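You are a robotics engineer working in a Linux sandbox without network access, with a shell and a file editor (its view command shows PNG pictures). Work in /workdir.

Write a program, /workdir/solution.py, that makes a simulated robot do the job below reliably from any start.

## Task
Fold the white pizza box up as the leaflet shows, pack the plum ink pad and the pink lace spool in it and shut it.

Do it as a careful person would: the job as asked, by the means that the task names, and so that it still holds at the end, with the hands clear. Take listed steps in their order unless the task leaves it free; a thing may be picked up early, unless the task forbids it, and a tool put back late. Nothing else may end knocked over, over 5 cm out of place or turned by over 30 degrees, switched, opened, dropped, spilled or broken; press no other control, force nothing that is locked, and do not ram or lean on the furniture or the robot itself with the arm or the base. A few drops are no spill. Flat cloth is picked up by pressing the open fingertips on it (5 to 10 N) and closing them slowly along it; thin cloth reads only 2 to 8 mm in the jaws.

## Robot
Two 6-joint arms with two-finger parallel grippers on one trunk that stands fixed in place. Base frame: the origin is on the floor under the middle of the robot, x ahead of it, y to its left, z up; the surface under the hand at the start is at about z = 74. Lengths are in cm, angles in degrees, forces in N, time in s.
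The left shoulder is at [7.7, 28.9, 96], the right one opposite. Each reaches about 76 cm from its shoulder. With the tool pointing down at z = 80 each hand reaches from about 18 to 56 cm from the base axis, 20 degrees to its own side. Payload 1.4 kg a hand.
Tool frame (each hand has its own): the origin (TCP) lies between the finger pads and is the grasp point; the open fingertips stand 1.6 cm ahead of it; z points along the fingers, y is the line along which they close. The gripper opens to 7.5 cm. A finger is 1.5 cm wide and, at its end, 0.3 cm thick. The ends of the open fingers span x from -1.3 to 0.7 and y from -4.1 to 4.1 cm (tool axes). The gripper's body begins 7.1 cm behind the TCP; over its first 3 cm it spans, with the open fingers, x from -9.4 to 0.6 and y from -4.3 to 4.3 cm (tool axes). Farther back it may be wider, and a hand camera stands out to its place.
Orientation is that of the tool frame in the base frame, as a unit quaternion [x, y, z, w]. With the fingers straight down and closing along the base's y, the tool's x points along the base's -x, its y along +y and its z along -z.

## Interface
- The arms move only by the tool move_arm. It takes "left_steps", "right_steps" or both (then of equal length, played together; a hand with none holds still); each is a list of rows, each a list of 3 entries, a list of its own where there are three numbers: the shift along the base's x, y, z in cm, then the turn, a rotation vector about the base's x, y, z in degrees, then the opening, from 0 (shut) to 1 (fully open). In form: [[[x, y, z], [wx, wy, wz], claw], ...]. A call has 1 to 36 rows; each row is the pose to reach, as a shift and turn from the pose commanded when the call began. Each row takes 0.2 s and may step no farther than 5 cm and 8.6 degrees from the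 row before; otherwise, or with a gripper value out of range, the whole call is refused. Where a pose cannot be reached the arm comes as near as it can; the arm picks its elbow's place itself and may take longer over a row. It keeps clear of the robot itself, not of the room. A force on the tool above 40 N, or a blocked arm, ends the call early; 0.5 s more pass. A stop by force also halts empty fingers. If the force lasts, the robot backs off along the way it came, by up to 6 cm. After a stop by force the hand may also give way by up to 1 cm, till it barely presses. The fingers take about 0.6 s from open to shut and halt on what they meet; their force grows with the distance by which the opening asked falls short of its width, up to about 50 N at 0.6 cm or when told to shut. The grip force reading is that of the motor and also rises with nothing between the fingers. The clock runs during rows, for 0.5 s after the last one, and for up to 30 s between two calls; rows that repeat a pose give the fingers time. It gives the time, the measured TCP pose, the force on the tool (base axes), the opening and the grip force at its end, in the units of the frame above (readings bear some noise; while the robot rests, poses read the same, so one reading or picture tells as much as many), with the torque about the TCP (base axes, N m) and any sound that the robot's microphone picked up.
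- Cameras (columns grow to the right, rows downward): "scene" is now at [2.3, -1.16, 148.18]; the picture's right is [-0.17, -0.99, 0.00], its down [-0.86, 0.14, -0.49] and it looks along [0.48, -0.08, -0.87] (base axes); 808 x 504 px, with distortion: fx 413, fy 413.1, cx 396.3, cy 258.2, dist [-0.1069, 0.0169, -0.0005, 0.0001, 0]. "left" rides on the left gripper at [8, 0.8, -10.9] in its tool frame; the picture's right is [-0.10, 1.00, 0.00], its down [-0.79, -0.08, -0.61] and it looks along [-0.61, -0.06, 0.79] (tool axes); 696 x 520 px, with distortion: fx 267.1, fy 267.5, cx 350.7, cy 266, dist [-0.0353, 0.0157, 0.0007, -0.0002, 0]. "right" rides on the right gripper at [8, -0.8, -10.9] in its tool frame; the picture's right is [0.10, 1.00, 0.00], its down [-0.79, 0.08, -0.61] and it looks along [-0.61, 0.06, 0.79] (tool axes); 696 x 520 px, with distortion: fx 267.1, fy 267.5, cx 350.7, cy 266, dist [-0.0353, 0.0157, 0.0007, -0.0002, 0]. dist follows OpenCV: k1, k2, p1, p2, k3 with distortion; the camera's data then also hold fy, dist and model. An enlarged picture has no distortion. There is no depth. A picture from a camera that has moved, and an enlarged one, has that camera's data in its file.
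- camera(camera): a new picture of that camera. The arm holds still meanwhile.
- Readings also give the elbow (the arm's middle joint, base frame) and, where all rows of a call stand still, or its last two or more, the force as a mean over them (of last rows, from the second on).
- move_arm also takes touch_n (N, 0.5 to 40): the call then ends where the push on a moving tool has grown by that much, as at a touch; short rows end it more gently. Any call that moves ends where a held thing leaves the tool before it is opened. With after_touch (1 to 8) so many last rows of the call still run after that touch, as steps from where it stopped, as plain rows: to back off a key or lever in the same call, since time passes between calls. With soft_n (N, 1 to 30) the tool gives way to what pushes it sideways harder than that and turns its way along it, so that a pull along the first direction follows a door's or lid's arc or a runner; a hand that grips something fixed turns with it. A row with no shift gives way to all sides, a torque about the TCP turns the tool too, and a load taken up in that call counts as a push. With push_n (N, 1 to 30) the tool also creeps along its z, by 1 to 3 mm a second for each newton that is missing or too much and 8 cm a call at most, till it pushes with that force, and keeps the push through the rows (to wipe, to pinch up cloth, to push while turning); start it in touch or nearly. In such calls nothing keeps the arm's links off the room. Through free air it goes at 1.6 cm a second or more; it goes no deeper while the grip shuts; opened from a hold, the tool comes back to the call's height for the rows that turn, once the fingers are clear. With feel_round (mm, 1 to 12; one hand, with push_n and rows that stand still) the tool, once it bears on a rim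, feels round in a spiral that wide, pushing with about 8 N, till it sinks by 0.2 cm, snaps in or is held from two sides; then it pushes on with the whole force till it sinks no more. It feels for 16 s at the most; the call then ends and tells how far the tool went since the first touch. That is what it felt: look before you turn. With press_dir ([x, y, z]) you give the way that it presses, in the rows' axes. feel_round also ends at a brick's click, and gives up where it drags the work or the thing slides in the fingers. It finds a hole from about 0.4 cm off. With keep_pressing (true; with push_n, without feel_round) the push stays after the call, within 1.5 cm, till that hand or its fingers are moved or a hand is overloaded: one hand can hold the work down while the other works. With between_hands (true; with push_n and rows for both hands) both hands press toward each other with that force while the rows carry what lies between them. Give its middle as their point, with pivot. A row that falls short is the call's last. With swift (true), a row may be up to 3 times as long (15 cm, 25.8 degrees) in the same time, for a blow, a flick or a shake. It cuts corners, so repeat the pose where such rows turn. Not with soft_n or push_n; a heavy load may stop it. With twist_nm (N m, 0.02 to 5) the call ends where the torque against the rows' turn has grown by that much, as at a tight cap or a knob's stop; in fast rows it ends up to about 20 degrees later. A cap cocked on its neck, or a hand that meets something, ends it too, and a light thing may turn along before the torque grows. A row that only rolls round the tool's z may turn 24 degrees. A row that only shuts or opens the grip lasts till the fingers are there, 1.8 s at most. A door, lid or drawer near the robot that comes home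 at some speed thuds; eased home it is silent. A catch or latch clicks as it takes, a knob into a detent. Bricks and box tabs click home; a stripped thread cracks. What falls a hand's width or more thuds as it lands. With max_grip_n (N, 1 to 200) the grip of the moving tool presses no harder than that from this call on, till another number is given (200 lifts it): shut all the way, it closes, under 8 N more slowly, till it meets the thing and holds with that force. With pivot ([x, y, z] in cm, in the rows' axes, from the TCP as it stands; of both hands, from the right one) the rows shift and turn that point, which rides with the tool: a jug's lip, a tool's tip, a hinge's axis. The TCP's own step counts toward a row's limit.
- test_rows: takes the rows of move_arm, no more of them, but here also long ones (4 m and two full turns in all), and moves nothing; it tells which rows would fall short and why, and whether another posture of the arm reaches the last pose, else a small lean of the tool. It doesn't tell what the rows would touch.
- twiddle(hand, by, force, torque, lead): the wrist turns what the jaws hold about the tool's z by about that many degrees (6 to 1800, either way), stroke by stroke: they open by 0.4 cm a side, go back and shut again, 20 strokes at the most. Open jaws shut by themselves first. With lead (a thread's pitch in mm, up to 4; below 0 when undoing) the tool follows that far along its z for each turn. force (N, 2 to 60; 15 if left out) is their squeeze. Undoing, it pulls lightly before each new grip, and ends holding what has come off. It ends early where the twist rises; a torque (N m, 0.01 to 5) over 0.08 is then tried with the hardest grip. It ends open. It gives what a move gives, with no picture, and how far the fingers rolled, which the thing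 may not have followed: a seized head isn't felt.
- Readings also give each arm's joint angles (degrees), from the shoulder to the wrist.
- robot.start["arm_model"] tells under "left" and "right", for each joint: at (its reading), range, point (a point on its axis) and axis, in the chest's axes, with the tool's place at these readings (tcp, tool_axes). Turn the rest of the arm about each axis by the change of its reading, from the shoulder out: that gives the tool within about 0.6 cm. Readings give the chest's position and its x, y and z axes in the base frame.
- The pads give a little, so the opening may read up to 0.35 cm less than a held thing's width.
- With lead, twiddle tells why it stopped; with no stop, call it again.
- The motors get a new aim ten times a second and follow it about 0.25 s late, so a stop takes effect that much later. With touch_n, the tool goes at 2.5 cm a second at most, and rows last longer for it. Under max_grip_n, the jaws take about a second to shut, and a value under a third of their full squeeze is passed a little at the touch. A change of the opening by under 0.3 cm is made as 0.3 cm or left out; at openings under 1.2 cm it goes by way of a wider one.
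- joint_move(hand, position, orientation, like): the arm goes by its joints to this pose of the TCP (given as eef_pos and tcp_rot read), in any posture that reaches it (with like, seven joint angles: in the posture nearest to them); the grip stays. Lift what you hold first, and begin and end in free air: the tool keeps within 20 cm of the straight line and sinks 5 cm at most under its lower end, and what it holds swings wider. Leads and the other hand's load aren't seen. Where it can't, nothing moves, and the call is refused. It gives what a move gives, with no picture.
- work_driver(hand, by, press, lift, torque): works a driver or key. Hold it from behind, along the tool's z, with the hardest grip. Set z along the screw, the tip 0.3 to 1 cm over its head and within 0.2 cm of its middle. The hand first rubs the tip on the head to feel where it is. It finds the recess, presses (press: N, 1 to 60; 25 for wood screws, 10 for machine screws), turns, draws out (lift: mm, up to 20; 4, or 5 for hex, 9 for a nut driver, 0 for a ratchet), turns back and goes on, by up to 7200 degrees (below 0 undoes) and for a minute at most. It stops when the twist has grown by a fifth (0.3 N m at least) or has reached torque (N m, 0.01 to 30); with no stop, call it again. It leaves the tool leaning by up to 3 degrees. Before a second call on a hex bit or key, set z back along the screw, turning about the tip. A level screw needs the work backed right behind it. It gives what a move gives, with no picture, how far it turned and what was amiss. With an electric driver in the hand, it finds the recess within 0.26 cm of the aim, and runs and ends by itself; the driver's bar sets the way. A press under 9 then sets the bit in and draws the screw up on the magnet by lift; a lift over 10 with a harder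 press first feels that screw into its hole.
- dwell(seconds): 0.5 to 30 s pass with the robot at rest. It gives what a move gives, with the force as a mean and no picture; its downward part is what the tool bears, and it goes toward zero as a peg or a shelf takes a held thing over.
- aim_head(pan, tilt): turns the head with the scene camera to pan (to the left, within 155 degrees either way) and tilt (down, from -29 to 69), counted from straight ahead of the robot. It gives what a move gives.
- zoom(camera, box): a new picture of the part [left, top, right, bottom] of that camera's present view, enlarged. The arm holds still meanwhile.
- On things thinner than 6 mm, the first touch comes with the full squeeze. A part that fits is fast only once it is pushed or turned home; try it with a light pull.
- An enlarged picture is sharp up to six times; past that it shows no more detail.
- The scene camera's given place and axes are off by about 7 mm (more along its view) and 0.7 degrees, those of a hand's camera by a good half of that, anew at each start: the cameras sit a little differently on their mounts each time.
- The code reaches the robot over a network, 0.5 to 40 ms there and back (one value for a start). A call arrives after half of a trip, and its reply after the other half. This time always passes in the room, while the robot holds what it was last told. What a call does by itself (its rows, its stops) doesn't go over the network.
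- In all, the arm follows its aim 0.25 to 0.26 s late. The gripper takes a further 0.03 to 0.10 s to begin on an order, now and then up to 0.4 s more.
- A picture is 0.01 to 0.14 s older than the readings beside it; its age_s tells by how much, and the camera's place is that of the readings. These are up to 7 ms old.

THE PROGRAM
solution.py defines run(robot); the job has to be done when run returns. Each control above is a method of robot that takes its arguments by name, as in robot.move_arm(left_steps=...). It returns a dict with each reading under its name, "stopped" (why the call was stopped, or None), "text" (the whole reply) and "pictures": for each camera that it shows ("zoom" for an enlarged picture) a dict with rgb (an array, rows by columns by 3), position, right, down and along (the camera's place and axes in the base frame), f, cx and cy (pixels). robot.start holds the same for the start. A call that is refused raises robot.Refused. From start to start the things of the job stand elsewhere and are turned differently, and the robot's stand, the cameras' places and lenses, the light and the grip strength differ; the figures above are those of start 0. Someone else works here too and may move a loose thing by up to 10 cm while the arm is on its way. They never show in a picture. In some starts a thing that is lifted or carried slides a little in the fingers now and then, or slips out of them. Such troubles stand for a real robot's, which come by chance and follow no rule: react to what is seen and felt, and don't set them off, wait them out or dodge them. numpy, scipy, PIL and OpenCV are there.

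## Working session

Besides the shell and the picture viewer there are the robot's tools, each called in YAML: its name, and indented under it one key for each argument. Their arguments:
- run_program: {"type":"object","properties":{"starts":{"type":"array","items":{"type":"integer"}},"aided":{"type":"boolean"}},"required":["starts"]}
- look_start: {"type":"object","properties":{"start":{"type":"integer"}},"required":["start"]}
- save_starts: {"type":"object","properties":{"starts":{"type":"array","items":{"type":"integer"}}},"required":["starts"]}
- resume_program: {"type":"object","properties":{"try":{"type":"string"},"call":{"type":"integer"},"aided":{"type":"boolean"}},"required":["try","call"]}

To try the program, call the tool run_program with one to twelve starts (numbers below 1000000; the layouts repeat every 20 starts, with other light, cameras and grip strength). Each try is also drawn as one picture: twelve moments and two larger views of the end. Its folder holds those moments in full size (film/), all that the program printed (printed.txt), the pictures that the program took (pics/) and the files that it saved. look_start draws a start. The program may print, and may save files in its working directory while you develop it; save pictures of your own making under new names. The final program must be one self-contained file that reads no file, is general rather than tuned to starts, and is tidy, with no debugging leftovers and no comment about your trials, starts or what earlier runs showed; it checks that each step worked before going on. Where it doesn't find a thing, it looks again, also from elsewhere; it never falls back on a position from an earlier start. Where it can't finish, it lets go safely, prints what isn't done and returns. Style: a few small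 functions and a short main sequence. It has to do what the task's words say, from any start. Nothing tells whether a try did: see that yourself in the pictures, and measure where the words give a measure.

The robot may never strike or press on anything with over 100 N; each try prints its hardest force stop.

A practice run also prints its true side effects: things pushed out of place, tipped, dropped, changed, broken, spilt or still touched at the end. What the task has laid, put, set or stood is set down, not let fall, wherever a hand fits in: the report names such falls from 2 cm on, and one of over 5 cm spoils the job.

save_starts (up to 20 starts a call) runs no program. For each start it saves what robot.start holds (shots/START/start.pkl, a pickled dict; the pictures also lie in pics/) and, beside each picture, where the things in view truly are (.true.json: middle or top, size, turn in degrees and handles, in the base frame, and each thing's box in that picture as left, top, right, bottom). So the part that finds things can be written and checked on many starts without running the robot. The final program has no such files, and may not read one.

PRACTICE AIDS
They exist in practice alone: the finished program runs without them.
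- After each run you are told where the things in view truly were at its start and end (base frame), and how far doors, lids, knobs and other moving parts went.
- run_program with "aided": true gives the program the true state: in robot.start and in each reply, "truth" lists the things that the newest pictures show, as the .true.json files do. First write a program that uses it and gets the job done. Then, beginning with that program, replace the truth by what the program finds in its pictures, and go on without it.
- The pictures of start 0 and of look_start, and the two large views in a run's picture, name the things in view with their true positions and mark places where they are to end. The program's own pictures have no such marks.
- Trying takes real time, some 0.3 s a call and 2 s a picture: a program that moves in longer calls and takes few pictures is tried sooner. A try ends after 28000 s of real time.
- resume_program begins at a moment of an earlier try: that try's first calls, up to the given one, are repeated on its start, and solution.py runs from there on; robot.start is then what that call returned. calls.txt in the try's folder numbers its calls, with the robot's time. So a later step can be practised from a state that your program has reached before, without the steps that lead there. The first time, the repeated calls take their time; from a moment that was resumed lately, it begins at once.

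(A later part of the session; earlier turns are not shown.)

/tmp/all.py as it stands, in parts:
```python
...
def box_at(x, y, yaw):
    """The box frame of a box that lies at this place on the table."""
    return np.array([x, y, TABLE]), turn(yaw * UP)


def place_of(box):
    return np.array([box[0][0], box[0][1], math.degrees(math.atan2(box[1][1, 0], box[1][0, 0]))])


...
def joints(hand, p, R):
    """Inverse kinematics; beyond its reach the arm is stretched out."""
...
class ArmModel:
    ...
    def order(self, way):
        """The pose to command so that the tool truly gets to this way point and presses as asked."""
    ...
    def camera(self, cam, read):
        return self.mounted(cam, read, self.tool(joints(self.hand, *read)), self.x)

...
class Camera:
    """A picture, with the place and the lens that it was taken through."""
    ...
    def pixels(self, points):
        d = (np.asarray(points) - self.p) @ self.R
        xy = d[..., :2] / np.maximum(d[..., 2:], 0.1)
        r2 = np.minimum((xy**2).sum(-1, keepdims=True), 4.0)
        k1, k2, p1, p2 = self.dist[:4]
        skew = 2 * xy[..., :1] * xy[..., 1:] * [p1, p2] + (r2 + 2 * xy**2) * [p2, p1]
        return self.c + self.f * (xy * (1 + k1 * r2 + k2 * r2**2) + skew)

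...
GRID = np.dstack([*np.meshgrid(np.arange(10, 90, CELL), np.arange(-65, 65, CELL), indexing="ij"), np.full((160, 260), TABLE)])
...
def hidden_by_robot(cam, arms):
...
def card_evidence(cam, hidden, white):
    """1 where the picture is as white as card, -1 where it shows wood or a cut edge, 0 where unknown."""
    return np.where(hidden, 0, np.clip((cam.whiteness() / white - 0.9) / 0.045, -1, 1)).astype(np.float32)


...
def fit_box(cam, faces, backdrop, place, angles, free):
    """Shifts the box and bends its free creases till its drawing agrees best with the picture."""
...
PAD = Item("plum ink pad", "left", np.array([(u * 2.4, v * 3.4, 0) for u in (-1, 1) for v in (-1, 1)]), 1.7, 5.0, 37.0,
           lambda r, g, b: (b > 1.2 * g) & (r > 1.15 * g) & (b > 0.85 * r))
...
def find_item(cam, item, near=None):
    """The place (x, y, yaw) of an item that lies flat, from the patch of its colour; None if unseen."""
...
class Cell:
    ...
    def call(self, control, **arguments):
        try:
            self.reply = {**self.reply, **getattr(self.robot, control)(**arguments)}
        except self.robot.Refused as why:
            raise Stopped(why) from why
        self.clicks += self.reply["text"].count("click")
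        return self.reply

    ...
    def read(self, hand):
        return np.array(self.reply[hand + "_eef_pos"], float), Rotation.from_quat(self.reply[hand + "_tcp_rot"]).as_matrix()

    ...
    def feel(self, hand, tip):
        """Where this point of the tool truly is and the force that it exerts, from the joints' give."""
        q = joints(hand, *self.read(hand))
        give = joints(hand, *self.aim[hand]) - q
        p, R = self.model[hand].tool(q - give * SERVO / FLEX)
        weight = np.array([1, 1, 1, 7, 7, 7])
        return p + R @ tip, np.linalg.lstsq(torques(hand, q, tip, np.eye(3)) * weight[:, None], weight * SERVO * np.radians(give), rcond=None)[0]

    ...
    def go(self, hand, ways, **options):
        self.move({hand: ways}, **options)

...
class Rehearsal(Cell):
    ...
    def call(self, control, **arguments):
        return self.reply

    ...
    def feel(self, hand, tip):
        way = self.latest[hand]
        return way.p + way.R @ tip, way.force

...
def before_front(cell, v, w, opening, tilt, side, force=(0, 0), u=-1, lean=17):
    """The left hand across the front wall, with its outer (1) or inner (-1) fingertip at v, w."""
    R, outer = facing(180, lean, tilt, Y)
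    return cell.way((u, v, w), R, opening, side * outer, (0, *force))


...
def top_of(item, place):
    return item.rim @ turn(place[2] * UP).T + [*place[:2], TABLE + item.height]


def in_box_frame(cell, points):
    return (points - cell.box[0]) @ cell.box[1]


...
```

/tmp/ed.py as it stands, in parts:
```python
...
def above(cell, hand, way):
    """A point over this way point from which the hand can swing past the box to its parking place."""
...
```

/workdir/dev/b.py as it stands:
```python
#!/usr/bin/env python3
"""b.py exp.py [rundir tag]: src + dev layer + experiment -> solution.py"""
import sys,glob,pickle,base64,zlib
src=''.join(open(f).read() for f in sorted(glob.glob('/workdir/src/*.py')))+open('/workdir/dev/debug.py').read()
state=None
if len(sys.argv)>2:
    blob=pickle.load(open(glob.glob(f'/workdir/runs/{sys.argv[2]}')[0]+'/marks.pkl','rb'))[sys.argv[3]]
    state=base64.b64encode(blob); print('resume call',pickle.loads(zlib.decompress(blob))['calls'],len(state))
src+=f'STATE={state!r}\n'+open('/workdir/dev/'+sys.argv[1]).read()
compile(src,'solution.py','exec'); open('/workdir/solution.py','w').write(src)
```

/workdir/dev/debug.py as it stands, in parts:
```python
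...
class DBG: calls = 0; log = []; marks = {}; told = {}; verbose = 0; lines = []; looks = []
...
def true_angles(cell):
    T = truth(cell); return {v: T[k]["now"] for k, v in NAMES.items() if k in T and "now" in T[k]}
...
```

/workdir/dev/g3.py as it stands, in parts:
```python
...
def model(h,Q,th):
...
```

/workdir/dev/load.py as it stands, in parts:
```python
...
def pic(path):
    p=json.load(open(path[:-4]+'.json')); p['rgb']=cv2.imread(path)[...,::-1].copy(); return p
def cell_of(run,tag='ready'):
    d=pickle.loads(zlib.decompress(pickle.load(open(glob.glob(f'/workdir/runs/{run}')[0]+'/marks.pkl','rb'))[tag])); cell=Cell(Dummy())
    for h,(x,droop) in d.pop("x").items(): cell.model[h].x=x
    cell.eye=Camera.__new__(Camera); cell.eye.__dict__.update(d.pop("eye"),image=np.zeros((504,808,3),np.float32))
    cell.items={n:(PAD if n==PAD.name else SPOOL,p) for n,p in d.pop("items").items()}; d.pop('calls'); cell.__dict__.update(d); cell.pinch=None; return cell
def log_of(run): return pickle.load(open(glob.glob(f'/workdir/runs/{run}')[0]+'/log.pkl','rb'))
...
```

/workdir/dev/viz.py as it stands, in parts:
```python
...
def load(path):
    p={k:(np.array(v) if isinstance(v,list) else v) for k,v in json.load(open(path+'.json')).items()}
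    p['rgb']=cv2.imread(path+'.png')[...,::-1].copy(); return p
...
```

resume_program:
  try: "128_start4015"
  call: 293
  aided: true

```text
start 4015: the program ran to its end; ended at 697 s after 3 calls; force stops 0; side effects: kit box is still touched; picture: runs/130_start4015/film.png
truly, at the start (base frame, cm): white pizza box middle [26.8, 3.4, 74.1], turned -161.0 degrees; plum ink pad middle [32.6, 37.9, 74.8], turned -57.0 degrees; white pizza box inside top [26.9, 3.3, 74.3], turned -161.0 degrees; pink lace spool middle [37.7, -35.1, 74.9], turned -106.0 degrees; white pizza box back wall middle [30.2, -6.3, 74.1], turned to -0.0 degrees (shut 90.0, open 0.0); white pizza box right back ear middle [19.7, -9.9, 74.1], turned to 0.0 degrees (shut 90.0, open 0.0); white pizza box front wall middle [23.5, 13.2, 74.1], turned to -0.0 degrees (shut 90.0, open 0.0); white pizza box wall top middle [22.6, 15.8, 74.1], turned to -0.0 degrees (shut 90.0, open 0.0); white pizza box lid middle [33.3, -15.6, 74.1], turned to 0.0 degrees (shut 90.0, open 0.0); white pizza box right lid wing middle [23.9, -19.2, 74.1], turned to 0.0 degrees (shut 90.0, open 0.0); white pizza box inner wall middle [21.7, 18.3, 74.1], turned to 0.0 degrees (shut 90.0, open 0.0); white pizza box right side middle [16.4, -0.1, 74.1], turned to 0.0 degrees (shut 90.0, open 0.0); white pizza box left front ear middle [33.9, 16.9, 74.1], turned to -0.0 degrees (shut 90.0, open 0.0); white pizza box left side middle [37.3, 7.0, 74.1], turned to 0.0 degrees (shut 90.0, open 0.0); white pizza box left back ear middle [40.6, -2.7, 74.1], turned to 0.0 degrees (shut 90.0, open 0.0); white pizza box left lid wing middle [42.9, -12.7, 74.1], turned to 0.0 degrees (shut 90.0, open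 0.0)
truly, at the end (base frame, cm): white pizza box middle [39.3, 5.2, 74.1], turned 180.0 degrees; plum ink pad middle [32.6, 37.9, 74.8], turned -57.0 degrees; white pizza box inside top [39.3, 5.1, 74.3], turned 180.0 degrees; pink lace spool middle [37.7, -35.1, 74.9], turned -106.0 degrees; white pizza box inner wall middle [39.3, 20.9, 74.8], turned to 9.9 degrees (shut 90.0, open 0.0); white pizza box right back ear middle [33.3, -2.3, 76.5], turned to 89.5 degrees (shut 90.0, open 0.0); white pizza box wall top middle [39.3, 18.3, 74.2], turned to 5.1 degrees (shut 90.0, open 0.0); white pizza box left back ear middle [45.1, -2.4, 76.5], turned to 89.7 degrees (shut 90.0, open 0.0); white pizza box right side middle [30.7, 5.3, 76.6], turned to 90.9 degrees (shut 90.0, open 0.0); white pizza box back wall middle [39.3, -5.1, 74.1], turned to 0.0 degrees (shut 90.0, open 0.0); white pizza box left side middle [47.9, 5.2, 76.6], turned to 91.5 degrees (shut 90.0, open 0.0); white pizza box front wall middle [39.3, 15.6, 74.2], turned to 0.1 degrees (shut 90.0, open 0.0); white pizza box right front ear middle [33.6, 12.8, 76.5], turned to 89.4 degrees (shut 90.0, open 0.0); white pizza box left front ear middle [45.0, 12.8, 76.5], turned to 89.8 degrees (shut 90.0, open 0.0); white pizza box lid middle [39.2, -14.9, 74.1], turned to -0.0 degrees (shut 90.0, open 0.0); white pizza box right lid wing middle [29.2, -15.2, 74.2], turned to 1.2 degrees (shut 90.0, open 0.0)
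truly, parts that move: white pizza box back wall turns from 90 (shut) to 0 (open) degrees: -0 at the start, -1.1 to 12.9 on the way, 0 at the end; white pizza box right back ear turns from 90 (shut) to 0 (open) degrees: 0 at the start, -50.8 to 152.1 on the way, 89.5 at the end; white pizza box front wall turns from 90 (shut) to 0 (open) degrees: -0 at the start, -1 to 1 on the way, 0.1 at the end; white pizza box wall top turns from 90 (shut) to 0 (open) degrees: -0 at the start, -0.1 to 17.7 on the way, 5.1 at the end; white pizza box lid turns from 90 (shut) to 0 (open) degrees: 0 at the start, 0 to 5.7 on the way, -0 at the end; white pizza box right lid wing turns from 90 (shut) to 0 (open) degrees: 0 at the start, 0 to 4.4 on the way, 1.2 at the end; white pizza box inner wall turns from 90 (shut) to 0 (open) degrees: 0 at the start, 0 to 25.3 on the way, 9.9 at the end; white pizza box right side turns from 90 (shut) to 0 (open) degrees: 0 at the start, 0 to 152.3 on the way, 90.9 at the end
left read [38.82 25.24 79.51] box [ 2.8  23.34  4.88] [-0.6, 0.4, 3.0] [-17.44  46.2  109.41  33.5   27.15 -12.1 ]
right read [38.68  3.85 75.8 ] box [0.48 1.62 1.43] [0.2, -4.3, 17.9] [ 38.06  41.84 112.67 -13.77  69.67  10.18]
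t: 696.0
left_eef_pos: [38.82, 25.24, 79.51]
left_tcp_rot: [-0.081, 0.848, -0.52, 0.067]
left_wrist_force: [-0.6, 0.4, 3.0]
left_moment: [0.02, 0.06, -0.02]
left_width: 6.0
left_grip_force: 0.0
left_joint angles: [-17.4, 46.2, 0.0, 109.4, 33.5, 27.2, -12.1]
left_elbow: [26.1, 36.31, 114.3]
right_eef_pos: [38.68, 3.85, 75.8]
right_tcp_rot: [-0.281, 0.886, 0.287, 0.234]
right_wrist_force: [0.2, -4.3, 17.9]
right_moment: [0.0, 0.05, -0.02]
right_width: 0.0
right_grip_force: 0.0
right_joint angles: [38.0, 41.9, 0.0, 112.6, -13.7, 69.6, 10.3]
right_elbow: [21.51, -17.91, 115.7]
left joints allow a 
[39.3  5.2  0.   0. ] {'far': 91.5, 'near': 90.9, 'far front ear': 89.8, 'near front ear': 89.4, 'far back ear': 89.7, 'near back ear': 89.5, 'front': 0.1, 'top': 5.1, 'inner': 9.9, 'back': 0.0, 'lid': -0.0, 'near wing': 1.2}
calls 295 real 3s
```

```bash
cd /workdir && cat > dev/x10.py <<'E'
def experiment(cell):
    DBG.verbose = 2
    cell.box = box_at(40.1, 6.05, 0.3)
    def at(v, w, tilt=62, force=(0, 0)):
        return before_front(cell, v, w, 6, tilt, 1, force, lean=12)
    cell.aim["left"] = cell.model["left"].order(at(20, 1.7))
    print("aim", cell.aim["left"][0], cell.read("left")[0])
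    cell.opening["left"] = 6
    for v, f in ((20, (0, -1)), (19, (0, -1)), (18, (-1, -1)), (17, (-1, -1)), (16, (-1, -1)), (15, (-2, 0)), (14.1, (-2, 0))):
        way = at(v, 0.1, force=f)
        try: cell.go("left", [way], cm=1)
        except Stopped: pass
        tip, force = cell.feel("left", way.tip)
        print(v, (tip - cell.box[0]) @ cell.box[1], force, cell.reply["left_wrist_force"], joints("left", *cell.read("left")), {k: a for k, a in true_angles(cell).items() if k in ("front", "top", "inner")})
    cell.call("zoom", camera="scene", box=[200, 150, 500, 340])
    cell.call("camera", camera="left")
E
python3 dev/b.py x10.py 129_start4015 "lift the front"
```

```text
resume call 292 88596
```

resume_program:
  try: "128_start4015"
  call: 293
  aided: true

```text
start 4015: the program ran to its end; ended at 702 s after 9 calls; force stops 0; side effects: kit box is still touched; kit box inner is still touched; picture: runs/131_start4015/film.png
truly, at the start (base frame, cm): white pizza box middle [26.8, 3.4, 74.1], turned -161.0 degrees; plum ink pad middle [32.6, 37.9, 74.8], turned -57.0 degrees; white pizza box inside top [26.9, 3.3, 74.3], turned -161.0 degrees; pink lace spool middle [37.7, -35.1, 74.9], turned -106.0 degrees; white pizza box back wall middle [30.2, -6.3, 74.1], turned to -0.0 degrees (shut 90.0, open 0.0); white pizza box right back ear middle [19.7, -9.9, 74.1], turned to 0.0 degrees (shut 90.0, open 0.0); white pizza box front wall middle [23.5, 13.2, 74.1], turned to -0.0 degrees (shut 90.0, open 0.0); white pizza box wall top middle [22.6, 15.8, 74.1], turned to -0.0 degrees (shut 90.0, open 0.0); white pizza box lid middle [33.3, -15.6, 74.1], turned to 0.0 degrees (shut 90.0, open 0.0); white pizza box right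 lid wing middle [23.9, -19.2, 74.1], turned to 0.0 degrees (shut 90.0, open 0.0); white pizza box inner wall middle [21.7, 18.3, 74.1], turned to 0.0 degrees (shut 90.0, open 0.0); white pizza box right side middle [16.4, -0.1, 74.1], turned to 0.0 degrees (shut 90.0, open 0.0); white pizza box left front ear middle [33.9, 16.9, 74.1], turned to -0.0 degrees (shut 90.0, open 0.0); white pizza box left side middle [37.3, 7.0, 74.1], turned to 0.0 degrees (shut 90.0, open 0.0); white pizza box left back ear middle [40.6, -2.7, 74.1], turned to 0.0 degrees (shut 90.0, open 0.0); white pizza box left lid wing middle [42.9, -12.7, 74.1], turned to 0.0 degrees (shut 90.0, open 0.0)
truly, at the end (base frame, cm): white pizza box middle [39.3, 5.2, 74.1], turned 180.0 degrees; plum ink pad middle [32.6, 37.9, 74.8], turned -57.0 degrees; white pizza box inside top [39.3, 5.1, 74.3], turned 180.0 degrees; white pizza box inner wall middle [39.3, 20.8, 75.4], turned to 11.1 degrees (shut 90.0, open 0.0); white pizza box wall top middle [39.3, 18.3, 74.5], turned to 6.9 degrees (shut 90.0, open 0.0); white pizza box front wall middle [39.3, 15.6, 74.3], turned to 3.6 degrees (shut 90.0, open 0.0); white pizza box right front ear middle [33.6, 12.8, 76.5], turned to 89.4 degrees (shut 90.0, open 0.0); white pizza box right back ear middle [33.3, -2.3, 76.5], turned to 89.5 degrees (shut 90.0, open 0.0); white pizza box left back ear middle [45.1, -2.4, 76.5], turned to 89.7 degrees (shut 90.0, open 0.0); white pizza box right side middle [30.7, 5.3, 76.6], turned to 90.9 degrees (shut 90.0, open 0.0); white pizza box back wall middle [39.3, -5.1, 74.1], turned to 0.0 degrees (shut 90.0, open 0.0); white pizza box left front ear middle [45.0, 12.8, 76.5], turned to 89.8 degrees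 (shut 90.0, open 0.0); white pizza box left side middle [47.9, 5.2, 76.6], turned to 91.5 degrees (shut 90.0, open 0.0); white pizza box lid middle [39.2, -14.9, 74.1], turned to -0.0 degrees (shut 90.0, open 0.0); white pizza box right lid wing middle [29.2, -15.2, 74.2], turned to 1.2 degrees (shut 90.0, open 0.0); white pizza box lid flap middle [39.2, -24.2, 74.2], turned to 0.0 degrees (shut 90.0, open 0.0)
truly, parts that move: white pizza box back wall turns from 90 (shut) to 0 (open) degrees: -0 at the start, -0 to -0 on the way, 0 at the end; white pizza box right back ear turns from 90 (shut) to 0 (open) degrees: 0 at the start, 0 to 89.5 on the way, 89.5 at the end; white pizza box front wall turns from 90 (shut) to 0 (open) degrees: -0 at the start, -0 to 3.6 on the way, 3.6 at the end; white pizza box wall top turns from 90 (shut) to 0 (open) degrees: -0 at the start, -0 to 6.9 on the way, 6.9 at the end; white pizza box lid turns from 90 (shut) to 0 (open) degrees: 0 at the start, 0 to 0 on the way, -0 at the end; white pizza box right lid wing turns from 90 (shut) to 0 (open) degrees: 0 at the start, 0 to 1.2 on the way, 1.2 at the end; white pizza box inner wall turns from 90 (shut) to 0 (open) degrees: 0 at the start, 0 to 11.1 on the way, 11.1 at the end; white pizza box right side turns from 90 (shut) to 0 (open) degrees: 0 at the start, 0 to 90.9 on the way, 90.9 at the end
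aim [38.89 25.31 79.73] [38.82 25.24 79.51]
#293 L[-0.71 19.95 3.41]|6 w6.0 [39.3 5.2 0. 0. ] far=92 near=91 ffe=90 nfe=89 fbe=90 nbe=90 top=5 inner=10
20 [-0.95 19.94  0.04] [0.38 1.41 0.05] [-0.8, 0.2, 6.0] [-17.45  48.84 108.96  31.28  27.17 -11.82] {'front': 0.1, 'top': 5.1, 'inner': 9.9}
#294 L[-0.63 19.16 3.47]|8 w6.0 [39.3 5.2 0. 0. ]
19 [-0.86 19.18  0.1 ] [ 0.35 -2.62 -2.73] [1.8, 6.7, 3.5] [-16.26  47.73 111.13  26.88  26.94  -8.45] {'front': 0.1, 'top': 5.1, 'inner': 9.9}
#295 L[-0.55 18.09 3.47]|7 w6.0 [39.3 5.2 0. 0. ]
18 [-0.71 18.12  0.08] [ 0.04 -2.25 -1.84] [1.6, 5.1, 3.8] [-14.57  47.14 112.72  22.91  26.62  -5.22] {'front': 0.1, 'top': 5.1, 'inner': 9.9}
#296 L[-0.62 17.16 3.49]|12 w6.0 [39.3 5.2 0. 0. ]
17 [-0.8  17.18  0.11] [ 0.35 -3.76 -2.9 ] [-0.3, 10.2, 6.0] [-13.15  46.37 114.68  18.83  26.41  -2.14] {'front': 0.1, 'top': 5.1, 'inner': 9.9}
#297 L[-0.65 16.15 3.47]|7 w6.0 [39.3 5.2 0. 0. ]
16 [-0.85 16.16  0.07] [ 0.17 -2.93 -2.36] [1.4, 5.9, 2.7] [-11.6   45.86 116.47  14.44  26.2    1.36] {'front': 0.1, 'top': 5.1, 'inner': 9.9}
#298 L[-0.88 14.7 3.53]|3 w6.0 [39.3 5.2 0. 0. ] front=2
15 [-1.17 14.62  0.09] [-0.17  4.82  3.78] [1.1, 2.4, -2.1] [ -9.38  45.59 118.01  10.56  25.83   5.54] {'front': 2.2, 'top': 6.1, 'inner': 10.3}
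#299 L[-0.78 13.77 3.55]|4 w6.0 [39.3 5.2 0. 0. ] top=7
14.1 [-1.04 13.68  0.12] [-0.6   5.78  4.12] [2.0, 2.7, -2.2] [ -7.85  45.26 119.17   6.65  25.98   9.13] {'front': 3.6, 'top': 6.9, 'inner': 11.1}
calls 301 real 9s
```

```bash
cd /workdir && cat > dev/x10.py <<'E'
def experiment(cell):
    DBG.verbose = 0
    cell.box = box_at(40.1, 6.05, 0.3)
    def at(v, w, tilt=62, force=(0, 0)):
        return before_front(cell, v, w + off, 6, tilt, 1, force, lean=12)
    off = 0
    cell.aim["left"] = cell.model["left"].order(at(20, 1.7))
    cell.opening["left"] = 6
    def show(tag):
        tip, force = cell.feel("left", at(20, 0).tip)
        print(tag, off, (tip - cell.box[0]) @ cell.box[1], force, np.array(cell.reply["left_wrist_force"]), [a for k, a in true_angles(cell).items() if k in ("front", "top", "inner")])
    for off in (0.3, 0.1, 0, -0.1, -0.2, -0.3):
        try:
            cell.go("left", [at(20, 0.1, force=(0, -1)), at(17, 0.1, force=(-1, -1)), at(14.1, 0.1, force=(-2, 0))], cm=1)
            show("in")
        except Stopped: show("stopped")
        cell.go("left", [at(15, 0.6), at(20, 0.8), at(20, 1.7)], cm=1)
    for off in (0,):
        for w in (0.5, 0.3, 0.1, -0.1, -0.3, -0.5, -0.3, -0.1, 0.1, 0.3):
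            cell.go("left", [at(20, w)] * 2, cm=0.4); show(f"w {w}")
E
python3 dev/b.py x10.py 129_start4015 "lift the front"
```

```text
resume call 292 88596
```

resume_program:
  try: "128_start4015"
  call: 293
  aided: true

```text
start 4015: the program ran to its end; ended at 735 s after 22 calls; force stops 0; side effects: kit box is still touched; picture: runs/132_start4015/film.png
truly, at the start (base frame, cm): white pizza box middle [26.8, 3.4, 74.1], turned -161.0 degrees; plum ink pad middle [32.6, 37.9, 74.8], turned -57.0 degrees; white pizza box inside top [26.9, 3.3, 74.3], turned -161.0 degrees; pink lace spool middle [37.7, -35.1, 74.9], turned -106.0 degrees; white pizza box back wall middle [30.2, -6.3, 74.1], turned to -0.0 degrees (shut 90.0, open 0.0); white pizza box right back ear middle [19.7, -9.9, 74.1], turned to 0.0 degrees (shut 90.0, open 0.0); white pizza box front wall middle [23.5, 13.2, 74.1], turned to -0.0 degrees (shut 90.0, open 0.0); white pizza box wall top middle [22.6, 15.8, 74.1], turned to -0.0 degrees (shut 90.0, open 0.0); white pizza box lid middle [33.3, -15.6, 74.1], turned to 0.0 degrees (shut 90.0, open 0.0); white pizza box right lid wing middle [23.9, -19.2, 74.1], turned to 0.0 degrees (shut 90.0, open 0.0); white pizza box inner wall middle [21.7, 18.3, 74.1], turned to 0.0 degrees (shut 90.0, open 0.0); white pizza box right side middle [16.4, -0.1, 74.1], turned to 0.0 degrees (shut 90.0, open 0.0); white pizza box left front ear middle [33.9, 16.9, 74.1], turned to -0.0 degrees (shut 90.0, open 0.0); white pizza box left side middle [37.3, 7.0, 74.1], turned to 0.0 degrees (shut 90.0, open 0.0); white pizza box left back ear middle [40.6, -2.7, 74.1], turned to 0.0 degrees (shut 90.0, open 0.0);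 white pizza box left lid wing middle [42.9, -12.7, 74.1], turned to 0.0 degrees (shut 90.0, open 0.0)
truly, at the end (base frame, cm): white pizza box middle [39.3, 5.3, 74.1], turned 180.0 degrees; plum ink pad middle [32.6, 37.9, 74.8], turned -57.0 degrees; white pizza box inside top [39.3, 5.1, 74.3], turned 180.0 degrees; pink lace spool middle [37.7, -35.1, 74.9], turned -106.0 degrees; white pizza box inner wall middle [39.3, 20.9, 75.1], turned to 11.1 degrees (shut 90.0, open 0.0); white pizza box wall top middle [39.3, 18.4, 74.3], turned to 6.5 degrees (shut 90.0, open 0.0); white pizza box right back ear middle [33.3, -2.3, 76.5], turned to 89.5 degrees (shut 90.0, open 0.0); white pizza box left back ear middle [45.1, -2.3, 76.5], turned to 89.7 degrees (shut 90.0, open 0.0); white pizza box right side middle [30.7, 5.3, 76.6], turned to 90.9 degrees (shut 90.0, open 0.0); white pizza box back wall middle [39.3, -5.0, 74.1], turned to 0.0 degrees (shut 90.0, open 0.0); white pizza box left side middle [47.9, 5.3, 76.6], turned to 91.5 degrees (shut 90.0, open 0.0); white pizza box front wall middle [39.3, 15.6, 74.2], turned to 1.1 degrees (shut 90.0, open 0.0); white pizza box right front ear middle [33.6, 12.9, 76.5], turned to 89.4 degrees (shut 90.0, open 0.0); white pizza box left front ear middle [45.0, 12.9, 76.5], turned to 89.8 degrees (shut 90.0, open 0.0); white pizza box lid middle [39.2, -14.8, 74.1], turned to -0.0 degrees (shut 90.0, open 0.0); white pizza box right lid wing middle [29.2, -15.1, 74.2], turned to 1.1 degrees (shut 90.0, open 0.0)
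truly, parts that move: white pizza box back wall turns from 90 (shut) to 0 (open) degrees: -0 at the start, -0 to -0 on the way, 0 at the end; white pizza box right back ear turns from 90 (shut) to 0 (open) degrees: 0 at the start, 0 to 89.5 on the way, 89.5 at the end; white pizza box front wall turns from 90 (shut) to 0 (open) degrees: -0 at the start, -0 to 4.2 on the way, 1.1 at the end; white pizza box wall top turns from 90 (shut) to 0 (open) degrees: -0 at the start, -0 to 7.2 on the way, 6.5 at the end; white pizza box lid turns from 90 (shut) to 0 (open) degrees: 0 at the start, 0 to 0 on the way, -0 at the end; white pizza box right lid wing turns from 90 (shut) to 0 (open) degrees: 0 at the start, 0 to 1.2 on the way, 1.1 at the end; white pizza box inner wall turns from 90 (shut) to 0 (open) degrees: 0 at the start, 0 to 11.5 on the way, 11.1 at the end; white pizza box right side turns from 90 (shut) to 0 (open) degrees: 0 at the start, 0 to 90.9 on the way, 90.9 at the end
in 0.3 [-1.12 13.95  0.37] [0.37 0.71 1.6 ] [ 2.2  2.4 -2.1] [4.2, 7.2, 11.5]
in 0.1 [-1.04 13.9   0.22] [0.68 0.84 1.51] [ 2.8  2.  -3.9] [3.7, 7.0, 11.4]
in 0 [-1.24 13.91  0.09] [0.41 0.93 1.55] [ 1.5  1.6 -1.9] [3.3, 6.8, 11.3]
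in -0.1 [-1.17 13.78  0.11] [0.05 2.24 1.96] [0.6 1.3 0.9] [3.4, 7.0, 11.4]
in -0.2 [-1.   13.9   0.11] [ 0.14 -0.73 -0.24] [2.7 3.7 0.3] [3.2, 6.9, 11.4]
in -0.3 [-1.1  13.75  0.12] [-0.01  0.71  0.32] [-0.3  1.3  2.6] [3.6, 6.9, 11.4]
w 0.5 0 [-0.95 19.8   0.56] [-0.    2.55  1.14] [-2.2 -1.1  2.2] [1.1, 6.5, 11.1]
w 0.3 0 [-0.93 19.83  0.38] [0.14 1.9  0.71] [-1.6 -2.   1.6] [1.1, 6.5, 11.1]
w 0.1 0 [-0.96 19.82  0.14] [-0.06  2.45  1.21] [-1.  -1.4  1.5] [1.1, 6.5, 11.1]
w -0.1 0 [-0.98 19.85  0.07] [ 0.35  0.58 -0.4 ] [-2.  -1.9  3.1] [1.1, 6.5, 11.1]
w -0.3 0 [-0.99 19.71  0.08] [ 0.37  0.55 -1.07] [-1.  -0.3  5.1] [1.1, 6.5, 11.1]
w -0.5 0 [-0.99 19.62  0.04] [ 0.16  0.49 -1.77] [-2.1  2.1  8.6] [1.1, 6.5, 11.1]
w -0.3 0 [-0.98 19.62  0.06] [-0.11  2.43 -0.12] [-0.1  3.6  3.2] [1.1, 6.5, 11.1]
w -0.1 0 [-1.   19.65  0.09] [-0.24  3.63  1.28] [ 1.7  2.9 -2.2] [1.1, 6.5, 11.1]
w 0.1 0 [-1.01 19.7   0.07] [-0.36  5.15  2.75] [ 1.3  1.  -1.2] [1.1, 6.5, 11.1]
w 0.3 0 [-0.95 19.79  0.2 ] [-0.36  4.49  2.74] [ 0.7  1.4 -1.6] [1.1, 6.5, 11.1]
calls 314 real 47s
```

```bash
cd /workdir && cat > dev/x10.py <<'E'
def experiment(cell):
    DBG.verbose = 0
    cell.box = box_at(40.1, 6.05, 0.3)
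    def at(v, w, tilt=62, force=(0, 0)):
        return before_front(cell, v, w + off, 6, tilt, 1, force, lean=12)
    off = 0
    cell.aim["left"] = cell.model["left"].order(at(20, 1.7))
    cell.opening["left"] = 6
    def show(tag):
        tip, force = cell.feel("left", at(20, 0).tip)
        print(tag, off, (tip - cell.box[0]) @ cell.box[1], force, np.array(cell.reply["left_wrist_force"]), [a for k, a in true_angles(cell).items() if k in ("front", "top", "inner")])
    for off, attempt in ((-0.15, 0), (-0.15, 1), (-0.15, 3), (-0.6, 3)):
        try:
            cell.go("left", [at(20, 0.1, force=(0, -1 - attempt)), at(17, 0.1, force=(-1, -1 - attempt)), at(14.1, 0.1, force=(-2, 0))], cm=1)
            show("in")
        except Stopped: show("stopped")
        cell.go("left", [at(15, 0.6), at(20, 0.8), at(22, 5), at(20, 1.7)], cm=1)
E
python3 dev/b.py x10.py 129_start4015 "lift the front"
```

```text
resume call 292 88596
```

resume_program:
  try: "128_start4015"
  call: 293
  aided: false

```text
start 4015: the program ran to its end; ended at 718 s after 8 calls; force stops 4, the hardest at 40 N; side effects: none; picture: runs/133_start4015/film.png
truly, at the start (base frame, cm): white pizza box middle [26.8, 3.4, 74.1], turned -161.0 degrees; plum ink pad middle [32.6, 37.9, 74.8], turned -57.0 degrees; white pizza box inside top [26.9, 3.3, 74.3], turned -161.0 degrees; pink lace spool middle [37.7, -35.1, 74.9], turned -106.0 degrees; white pizza box back wall middle [30.2, -6.3, 74.1], turned to -0.0 degrees (shut 90.0, open 0.0); white pizza box right back ear middle [19.7, -9.9, 74.1], turned to 0.0 degrees (shut 90.0, open 0.0); white pizza box front wall middle [23.5, 13.2, 74.1], turned to -0.0 degrees (shut 90.0, open 0.0); white pizza box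 wall top middle [22.6, 15.8, 74.1], turned to -0.0 degrees (shut 90.0, open 0.0); white pizza box lid middle [33.3, -15.6, 74.1], turned to 0.0 degrees (shut 90.0, open 0.0); white pizza box right lid wing middle [23.9, -19.2, 74.1], turned to 0.0 degrees (shut 90.0, open 0.0); white pizza box inner wall middle [21.7, 18.3, 74.1], turned to 0.0 degrees (shut 90.0, open 0.0); white pizza box right side middle [16.4, -0.1, 74.1], turned to 0.0 degrees (shut 90.0, open 0.0); white pizza box left front ear middle [33.9, 16.9, 74.1], turned to -0.0 degrees (shut 90.0, open 0.0); white pizza box left side middle [37.3, 7.0, 74.1], turned to 0.0 degrees (shut 90.0, open 0.0); white pizza box left back ear middle [40.6, -2.7, 74.1], turned to 0.0 degrees (shut 90.0, open 0.0); white pizza box left lid wing middle [42.9, -12.7, 74.1], turned to 0.0 degrees (shut 90.0, open 0.0)
truly, at the end (base frame, cm): white pizza box middle [39.3, 5.4, 74.2], turned 180.0 degrees; plum ink pad middle [32.6, 37.9, 74.8], turned -57.0 degrees; white pizza box inside top [39.3, 5.2, 74.3], turned 180.0 degrees; pink lace spool middle [37.7, -35.1, 74.9], turned -106.0 degrees; white pizza box inner wall middle [39.4, 21.0, 75.1], turned to 11.0 degrees (shut 90.0, open 0.0); white pizza box wall top middle [39.3, 18.4, 74.3], turned to 6.5 degrees (shut 90.0, open 0.0); white pizza box front wall middle [39.3, 15.7, 74.2], turned to 1.0 degrees (shut 90.0, open 0.0); white pizza box right back ear middle [33.4, -2.2, 76.5], turned to 89.5 degrees (shut 90.0, open 0.0); white pizza box right side middle [30.7, 5.4, 76.6], turned to 90.9 degrees (shut 90.0, open 0.0); white pizza box left back ear middle [45.2, -2.2, 76.5], turned to 89.7 degrees (shut 90.0, open 0.0); white pizza box back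 wall middle [39.3, -5.0, 74.1], turned to -0.0 degrees (shut 90.0, open 0.0); white pizza box left side middle [47.9, 5.3, 76.6], turned to 91.5 degrees (shut 90.0, open 0.0); white pizza box right front ear middle [33.6, 13.0, 76.5], turned to 89.4 degrees (shut 90.0, open 0.0); white pizza box left front ear middle [45.0, 12.9, 76.5], turned to 89.8 degrees (shut 90.0, open 0.0); white pizza box lid middle [39.3, -14.8, 74.1], turned to 0.0 degrees (shut 90.0, open 0.0); white pizza box right lid wing middle [29.2, -15.1, 74.2], turned to 1.2 degrees (shut 90.0, open 0.0)
truly, parts that move: white pizza box back wall turns from 90 (shut) to 0 (open) degrees: -0 at the start, -0 to -0 on the way, -0 at the end; white pizza box right back ear turns from 90 (shut) to 0 (open) degrees: 0 at the start, 0 to 89.5 on the way, 89.5 at the end; white pizza box front wall turns from 90 (shut) to 0 (open) degrees: -0 at the start, -0 to 3.4 on the way, 1 at the end; white pizza box wall top turns from 90 (shut) to 0 (open) degrees: -0 at the start, -0 to 6.7 on the way, 6.5 at the end; white pizza box lid turns from 90 (shut) to 0 (open) degrees: 0 at the start, 0 to 0 on the way, 0 at the end; white pizza box right lid wing turns from 90 (shut) to 0 (open) degrees: 0 at the start, 0 to 1.2 on the way, 1.2 at the end; white pizza box inner wall turns from 90 (shut) to 0 (open) degrees: 0 at the start, 0 to 11 on the way, 11 at the end; white pizza box right side turns from 90 (shut) to 0 (open) degrees: 0 at the start, 0 to 90.9 on the way, 90.9 at the end
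in -0.15 [-1.   13.9   0.17] [ 0.78 -1.42 -0.58] [ 2.7  3.8 -1.6] []
#295 STOP stopped in row 7 (left hand): the force on the tool passed its limit at 40 N (the readings are from after the []
Stopped: stopped in row 7 (left hand): the force on the tool passed i
stopped -0.15 [-0.7  18.96  0.12] [0. 0. 0.] [-1.4 -1.3  2.8] []
#297 STOP stopped in row 7 (left hand): the force on the tool passed its limit at 40 N (the readings are from after the []
Stopped: stopped in row 7 (left hand): the force on the tool passed i
stopped -0.15 [-0.91 19.51  0.17] [0. 0. 0.] [-2.4 -1.5  2.5] []
#299 STOP stopped in row 8 (left hand): the force on the tool passed its limit at 40 N (the readings are from after the []
Stopped: stopped in row 8 (left hand): the force on the tool passed i
stopped -0.6 [-0.99 19.4   0.13] [0. 0. 0.] [-2.4 -0.6  2. ] []
#300 STOP stopped in row 6 (left hand): the force on the tool passed its limit at 40 N (the readings are from after the []
Stopped: stopped in row 6 (left hand): the force on the tool passed i
ENDED: stopped in row 6 (left hand): the force on the tool passed its limit at 40 N (the readings are from after the stop); the commanded pose is now the measured one
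calls 300 real 24s
```

```bash
cd /workdir && cat > /tmp/v.py <<'E'
exec(open('/workdir/dev/load.py').read())
d='/workdir/runs/128_start4005/pics/'
cell=cell_of('129_start4005','fold the flap in')
log,looks=log_of('129_start4005')
# mount of the left camera from run 129
n0=[x for x in log if x[1]=='camera' and 'calibrate' in x[2]][0]
c0=Camera(pic(sorted(glob.glob('/workdir/runs/129_start4005/pics/*left.png'))[1])); r=n0[4]
p0,R0=np.array(r['left_eef_pos']),Rotation.from_quat(r['left_tcp_rot']).as_matrix()
mp,mR=R0.T@(c0.p-p0),R0.T@c0.R; print(mp)
for look,z,l in (('453','454','457'),('466','467','470'),('478','479','483'),('491','492','495'),('503','504','507')):
    cam=Camera(pic(d+look+'_zoom.png')).at(cell.eye.p,cell.eye.R)
    faces=card_evidence(cam,hidden_by_robot(cam,[]),cell.white)
    rows, columns = np.array([(20, 90), (20, 170), (80, 90), (80, 170)]).T
    lift = cv2.getPerspectiveTransform(np.float32([columns, rows]).T.copy(), np.float32(cam.pixels(GRID[rows, columns])))
    pl,b,fit=fit_box(cam,faces,cv2.warpPerspective(cell.obstacles, lift, cam.image.shape[1::-1]),place_of(cell.box),cell.angles,['back','lid'])
    cell.box=box_at(*pl)
    s=find_item(Camera(pic(d+z+'_zoom.png')).at(cell.eye.p,cell.eye.R),PAD)
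    c=Camera(pic(d+l+'_left.png')); R=c.R@mR.T; read=(c.p-R@mp,R)
    h=find_item(cell.model['left'].camera(c,read),PAD)
    print(pl,round(fit,2),'scene',in_box_frame(cell,top_of(PAD,s).mean(0)),in_box_frame(cell,top_of(PAD,s))[:,1].max().round(2),'hand',in_box_frame(cell,top_of(PAD,h).mean(0)))
E
python3 /tmp/v.py; cat dev/packlog.py
```

```text
[  8.01   0.85 -10.92]
[45.1   5.75  7.34] 0.99 scene [ 8.87 30.81  1.7 ] 34.93 hand [ 8.89 30.82  1.7 ]
[45.08  5.81  7.38] 0.99 scene [2.53 2.98 1.7 ] 6.42 hand [2.57 1.71 1.7 ]
[45.28  5.79  7.42] 0.99 scene [2.42 3.25 1.7 ] 6.7 hand [2.48 1.87 1.7 ]
[45.28  5.8   7.22] 0.99 scene [2.77 3.16 1.7 ] 6.59 hand [2.66 1.92 1.7 ]
[45.43  5.87  7.14] 0.99 scene [2.6  3.03 1.7 ] 6.46 hand [2.55 1.96 1.7 ]
import sys
exec(open('/workdir/dev/load.py').read())
log,_=log_of(sys.argv[1]+'*')
for n,ctl,where,aim,r in log:
    if ctl!='move_arm' or 'pack' not in where and 'put_aside' not in where: continue
    t=r.get('truth') or []; t=t['things'] if isinstance(t,dict) else t
    h='left' if 'L' and r['left_eef_pos'][2]<92 or abs(r['left_eef_pos'][1]-42)>2 else 'right'
    it=[(x['centre'],x.get('tilt')) for x in t if ('pad' if h=='left' else 'spool') in x['name']]
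    print(n,where[:12],h[0],np.round(r[h+'_eef_pos'],1),'elbow',r[h+'_joint angles'][3],'F',round(np.linalg.norm(r[h+'_wrist_force'])),r[h+'_width'],*it)
```

```bash
cd /workdir
grep -l "robot's body" runs/12[0-9]*/printed.txt runs/1[12][0-9]*/trace.txt 2>/dev/null; grep -h "robot's body" runs/12[0-9]*/printed.txt | cut -c1-200; for f in $(grep -l "robot's body" runs/1[12][0-9]*/trace.txt); do echo $f; grep -B4 -A1 "robot's body" $f | cut -c1-230; done
```

```text
runs/123_start241/printed.txt
runs/123_start256/printed.txt
runs/127_start261/printed.txt
runs/127_start276/printed.txt
runs/128_start4001/printed.txt
runs/128_start4015/printed.txt
Broke off an attempt to stand the near side up: out of reach, approached as far as the arm can: row 25 (row 25: the arm would meet the robot's body; short by 0.5 cm and 0.0 degrees)
Broke off an attempt to bend the near side: out of reach, approached as far as the arm can: row 25 (row 25: the arm would meet the robot's body; short by 0.6 cm and 0.0 degrees)
Broke off an attempt to fold the near wing in: out of reach, approached as far as the arm can: row 23 (row 23: the arm would meet the robot's body; short by 0.6 cm and 0.0 degrees)
Broke off an attempt to stand the near side up: out of reach, approached as far as the arm can: row 26 (row 26: the arm would meet the robot's body; short by 0.8 cm and 0.0 degrees)
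Broke off an attempt to stand the near side up: out of reach, approached as far as the arm can: row 25 (row 25: the arm would meet the robot's body; short by 0.8 cm and 0.0 degrees)
Broke off an attempt to stand the near side up: out of reach, approached as far as the arm can: row 25 (row 25: the arm would meet the robot's body; short by 0.9 cm and 0.0 degrees)
```

```bash
cd /workdir && for r in 123_start241 127_start276 128_start4001 128_start4015 123_start256; do echo $r; cat runs/$r/printed.txt | head -1 | cut -c1-60; grep -n "joint_move" runs/$r/calls.txt | head -8 | tr '\n' ' '; echo; done; awk '/== crease the far side/,/== stand the near side up/' runs/129_start4015/trace.txt | cut -c1-170 | tail -75
```

```text
123_start241
Broke off an attempt to stand the near side up: out of reach
2:2 3.9 s joint_move 3:3 4.6 s joint_move 246:246 533.9 s joint_move 249:249 541.3 s joint_move 429:429 1054.2 s joint_move 435:435 1074.5 s joint_move 
127_start276
Broke off an attempt to stand the near side up: out of reach
2:2 5.1 s joint_move 3:3 5.8 s joint_move 244:244 503.4 s joint_move 247:247 510.8 s joint_move 422:422 982.8 s joint_move 428:428 1003.2 s joint_move 
128_start4001
Broke off an attempt to stand the near side up: out of reach
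2:2 4.1 s joint_move 3:3 4.8 s joint_move 222:222 444.0 s joint_move 225:225 451.4 s joint_move 386:386 885.7 s joint_move 392:392 906.1 s joint_move 
128_start4015
Broke off an attempt to stand the near side up: out of reach
2:2 4.3 s joint_move 3:3 5.1 s joint_move 161:161 344.4 s joint_move 164:164 352.2 s joint_move 297:297 704.3 s joint_move 300:300 711.5 s joint_move 310:310 737.4 s joint_move 313:313 744.7 s joint_move 
123_start256
Broke off an attempt to bend the near side: out of reach, ap
2:2 4.0 s joint_move 3:3 4.7 s joint_move 232:232 507.7 s joint_move 235:235 515.0 s joint_move 427:427 1053.5 s joint_move 436:436 1079.3 s joint_move 454:454 1131.0 s joint_move 502:502 1295.1 s joint_move 
== crease the far side #101-132 at [38. 2. 7.] far=13 
MARK crease the far side 132
#133 hold_down<bend_side R[-1.82 -0.48 10.61]|3 w0.0 [37.8 1.6 6. 0. ] F[ 0.3 1. -1.4]
#134 look [38.5 2.4 6.6] [0.7 0.8 0.6] fit 1.00
#135 hold_down<bend_side R[-1.72 -0.5 1.88]|6 w0.0 [37.8 1.6 6. 0. ] F[ 1.1 2.4 -4.1]
#136 hold_down<bend_side R[-1.88 -0.84 1.49]|24 w0.0 [37.9 1.6 6. 0. ] F[ 5. 0.3 -20.4]
#137 bend_side L[14.83 0.86 4.5 ]|3 w0.0 [37.9 1.6 6. 0. ]
#138 bend_side L[11.99 1.02 4.8 ]|10 w1.8 [37.9 1.6 6. 0. ] far=60
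#140 bend_side L[14.48 0.74 9.7 ]|8 w0.0 [37.9 1.6 6. 0. ] far=33
#141 park<stop_holding<bend_sid [37.9 1.6 6. 0. ]
#142 let_go<stop_holding<bend_s R[-1.81 -0.34 2.57]|3 w0.0 [37.9 1.6 6. 0. ]
#143 let_go<stop_holding<bend_s R[-1.87 -0.37 10.52]|3 w0.0 [37.9 1.6 6. 0. ]
#144 park<let_go<stop_holding<b [37.9 1.6 6. 0. ]
#145 look [38.7 2.5 6.4] [0.8 0.9 0.4] fit 1.00 far=34
== bend the far side #132-145 at [39. 2. 6.] far=34 
MARK bend the far side 145
#146 hold_down<raise_side R[-3.94 -0.46 10.71]|2 w0.0 [37.9 1.6 6. 0. ] F[ 0.1 1.2 -1.7]
#147 look [38.6 2.5 6.4] [0.7 0.9 0.4] fit 1.00
#148 hold_down<raise_side R[-4.03 -0.48 1.86]|5 w0.0 [37.9 1.7 6. 0. ] F[ 0.3 1.2 -2.5]
#149 hold_down<raise_side R[-4.36 -0.88 1.39]|23 w0.0 [37.9 1.7 6. 0. ] F[ 1.4 -0.9 -18.2]
#150 raise_side L[14.58 0.83 4.34]|2 w0.0 [37.9 1.7 6. 0. ] F[ 0.2 -1.8 -3.5]
#151 raise_side L[10.17 0.9 4.63]|6 w3.0 [37.9 1.7 6. 0. ] far=97 F[-3.6 -0.7 -1.1]
#152 raise_side L[9.82 1.02 4.56]|2 w3.0 [37.9 1.7 6. 0. ] far=100 F[-4.2 -0.6 -0.8]
#153 raise_side L[9.66 1. 4.51]|1 w3.0 [37.9 1.7 6. 0. ] far=102 F[-5.5 -1.3 -1.5]
#154 raise_side L[9.01 1.02 4.21]|2 w3.0 [37.9 1.7 6. 0. ] far=116 F[-5.7 -0.2 -0.1]
#155 raise_side L[7.44 0.77 4.42]|5 w3.0 [37.9 1.7 6. 0. ] far=134 F[-4.2 -0.6 -2.2]
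#156 raise_side L[7.19 0.76 4.05]|9 w3.0 [37.9 1.7 6. 0. ] far=138 ffe=-7 fbe=-7 F[-4.3 -1.3 -6. ]
#157 raise_side L[6.99 0.81 3.74]|11 w3.0 [37.9 1.7 6. 0. ] far=143 ffe=-17 fbe=-17 F[-4.1 -1.2 -9.3]
#158 raise_side L[6.88 0.9 3.43]|13 w3.0 [37.9 1.7 6. 0. ] far=146 ffe=-26 fbe=-26 F[ -4. -0.8 -12. ]
#159 raise_side L[6.7 0.94 3.12]|15 w3.0 [37.9 1.7 6. 0. ] far=150 ffe=-39 fbe=-39 F[ -3.8 -0.2 -13.9]
#161 raise_side L[12.35 0.67 10.44]|4 w3.0 [37.9 1.7 6. 0. ] far=94 ffe=-38 fbe=-38 F[-0.4 2.2 4.2]
#162 park<stop_holding<raise_si [37.9 1.7 6. 0. ]
#163 let_go<stop_holding<raise_ R[-4.22 -0.54 2.49]|3 w0.0 [37.9 1.7 6. 0. ]
#164 let_go<stop_holding<raise_ R[-4.22 -0.63 10.54]|3 w0.0 [37.9 1.7 6. 0. ]
#165 park<let_go<stop_holding<r [37.9 1.7 6. 0. ]
#166 look [38.7 2.6 6.4] [0.8 0.9 0.4] fit 1.00 far=93 ffe=-38/-38 fbe=-38
== stand the far side up #145-166 at [39. 3. 6.] far=93 
MARK stand the far side up 166
#167 hold_down<raise_side L[4.29 0.65 10.58]|6 w0.0 [37.9 1.7 6. 0. ] F[-0.4 -1.1 -1.3]
#168 look [38.7 2.6 6.4] [0.8 0.9 0.4] fit 1.00
#169 hold_down<raise_side L[4.26 0.54 1.83]|3 w0.0 [37.9 1.7 6. 0. ] F[-0.4 -1. -1.8]
#170 hold_down<raise_side L[3.92 0.95 1.27]|21 w0.0 [37.9 1.7 6. 0. ] F[ -2.7 0.5 -18.3]
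#171 raise_side R[-14.31 -0.88 4.17]|3 w0.0 [37.9 1.7 6. 0. ] F[ 0.4 3.8 -6.5]
#172 raise_side R[-10.16 -0.73 4.96]|8 w3.0 [38. 1.8 6. 0. ] near=94 F[ 3.8 1.3 -1.9]
#173 raise_side R[-9.65 -0.8 4.81]|6 w3.0 [38. 1.8 6. 0. ] near=100 F[ 4.8 1.9 -5.6]
#174 raise_side R[-9.01 -0.85 4.44]|5 w3.0 [38. 1.8 6. 0. ] near=115 F[ 4.6 -0.2 -5.4]
#175 raise_side R[-8.49 -0.84 4.01]|4 w3.0 [38. 1.8 6. 0. ] near=127 F[ 3.7 -2.1 -1.5]
#176 raise_side R[-7.96 -0.71 3.83]|9 w3.0 [38. 1.8 6. 0. ] near=135 F[ 3.9 -0.6 0.1]
#177 raise_side R[-7.79 -0.7 3.73]|11 w2.9 [38. 1.8 6. 0. ] near=137 nfe=-5 nbe=-5 F[ 5.6 1.4 -2.9]
#178 raise_side R[-7.63 -0.75 3.62]|13 w2.9 [38. 1.8 6. 0. ] near=140 nfe=-10 nbe=-10 F[ 7.9 1.9 -6.7]
#179 raise_side R[-7.51 -0.81 3.47]|15 w2.9 [38.1 1.8 6. 0. ] near=142 nfe=-16 nbe=-16 F[ 10.1 1.7 -10.3]
#180 raise_side R[-7.36 -0.88 3.26]|17 w2.9 [38.1 1.8 6. 0. ] near=146 nfe=-25 nbe=-25 F[ 11.5 0.5 -11.8]
#181 raise_side R[-7.22 -0.94 3.13]|18 w2.9 [38.1 1.8 6. 0. ] near=148 nfe=-31 nbe=-31 F[ 13.1 1. -14.3]
#183 raise_side R[-12.23 -0.83 10.59]|3 w3.0 [38.1 1.7 6. 0. ] near=89 nfe=-21 nbe=-21 F[-0.6 -1.8 4. ]
#184 park<stop_holding<raise_si [38.1 1.7 6. 0. ]
#185 let_go<stop_holding<raise_ L[4.33 0.57 2.59]|2 w0.0 [38.1 1.7 6. 0. ]
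#186 let_go<stop_holding<raise_ L[4.37 0.57 10.57]|3 w0.0 [38.1 1.7 6. 0. ]
#187 park<let_go<stop_holding<r [38.1 1.7 6. 0. ]
#188 look [38.9 2.5 6.6] [0.8 0.8 0.6] fit 1.00 near=88 nfe=-21/-21 nbe=-21/-21
== stand the near side up #166-188 at [39. 3. 7.] near=88 NOT DONE
```

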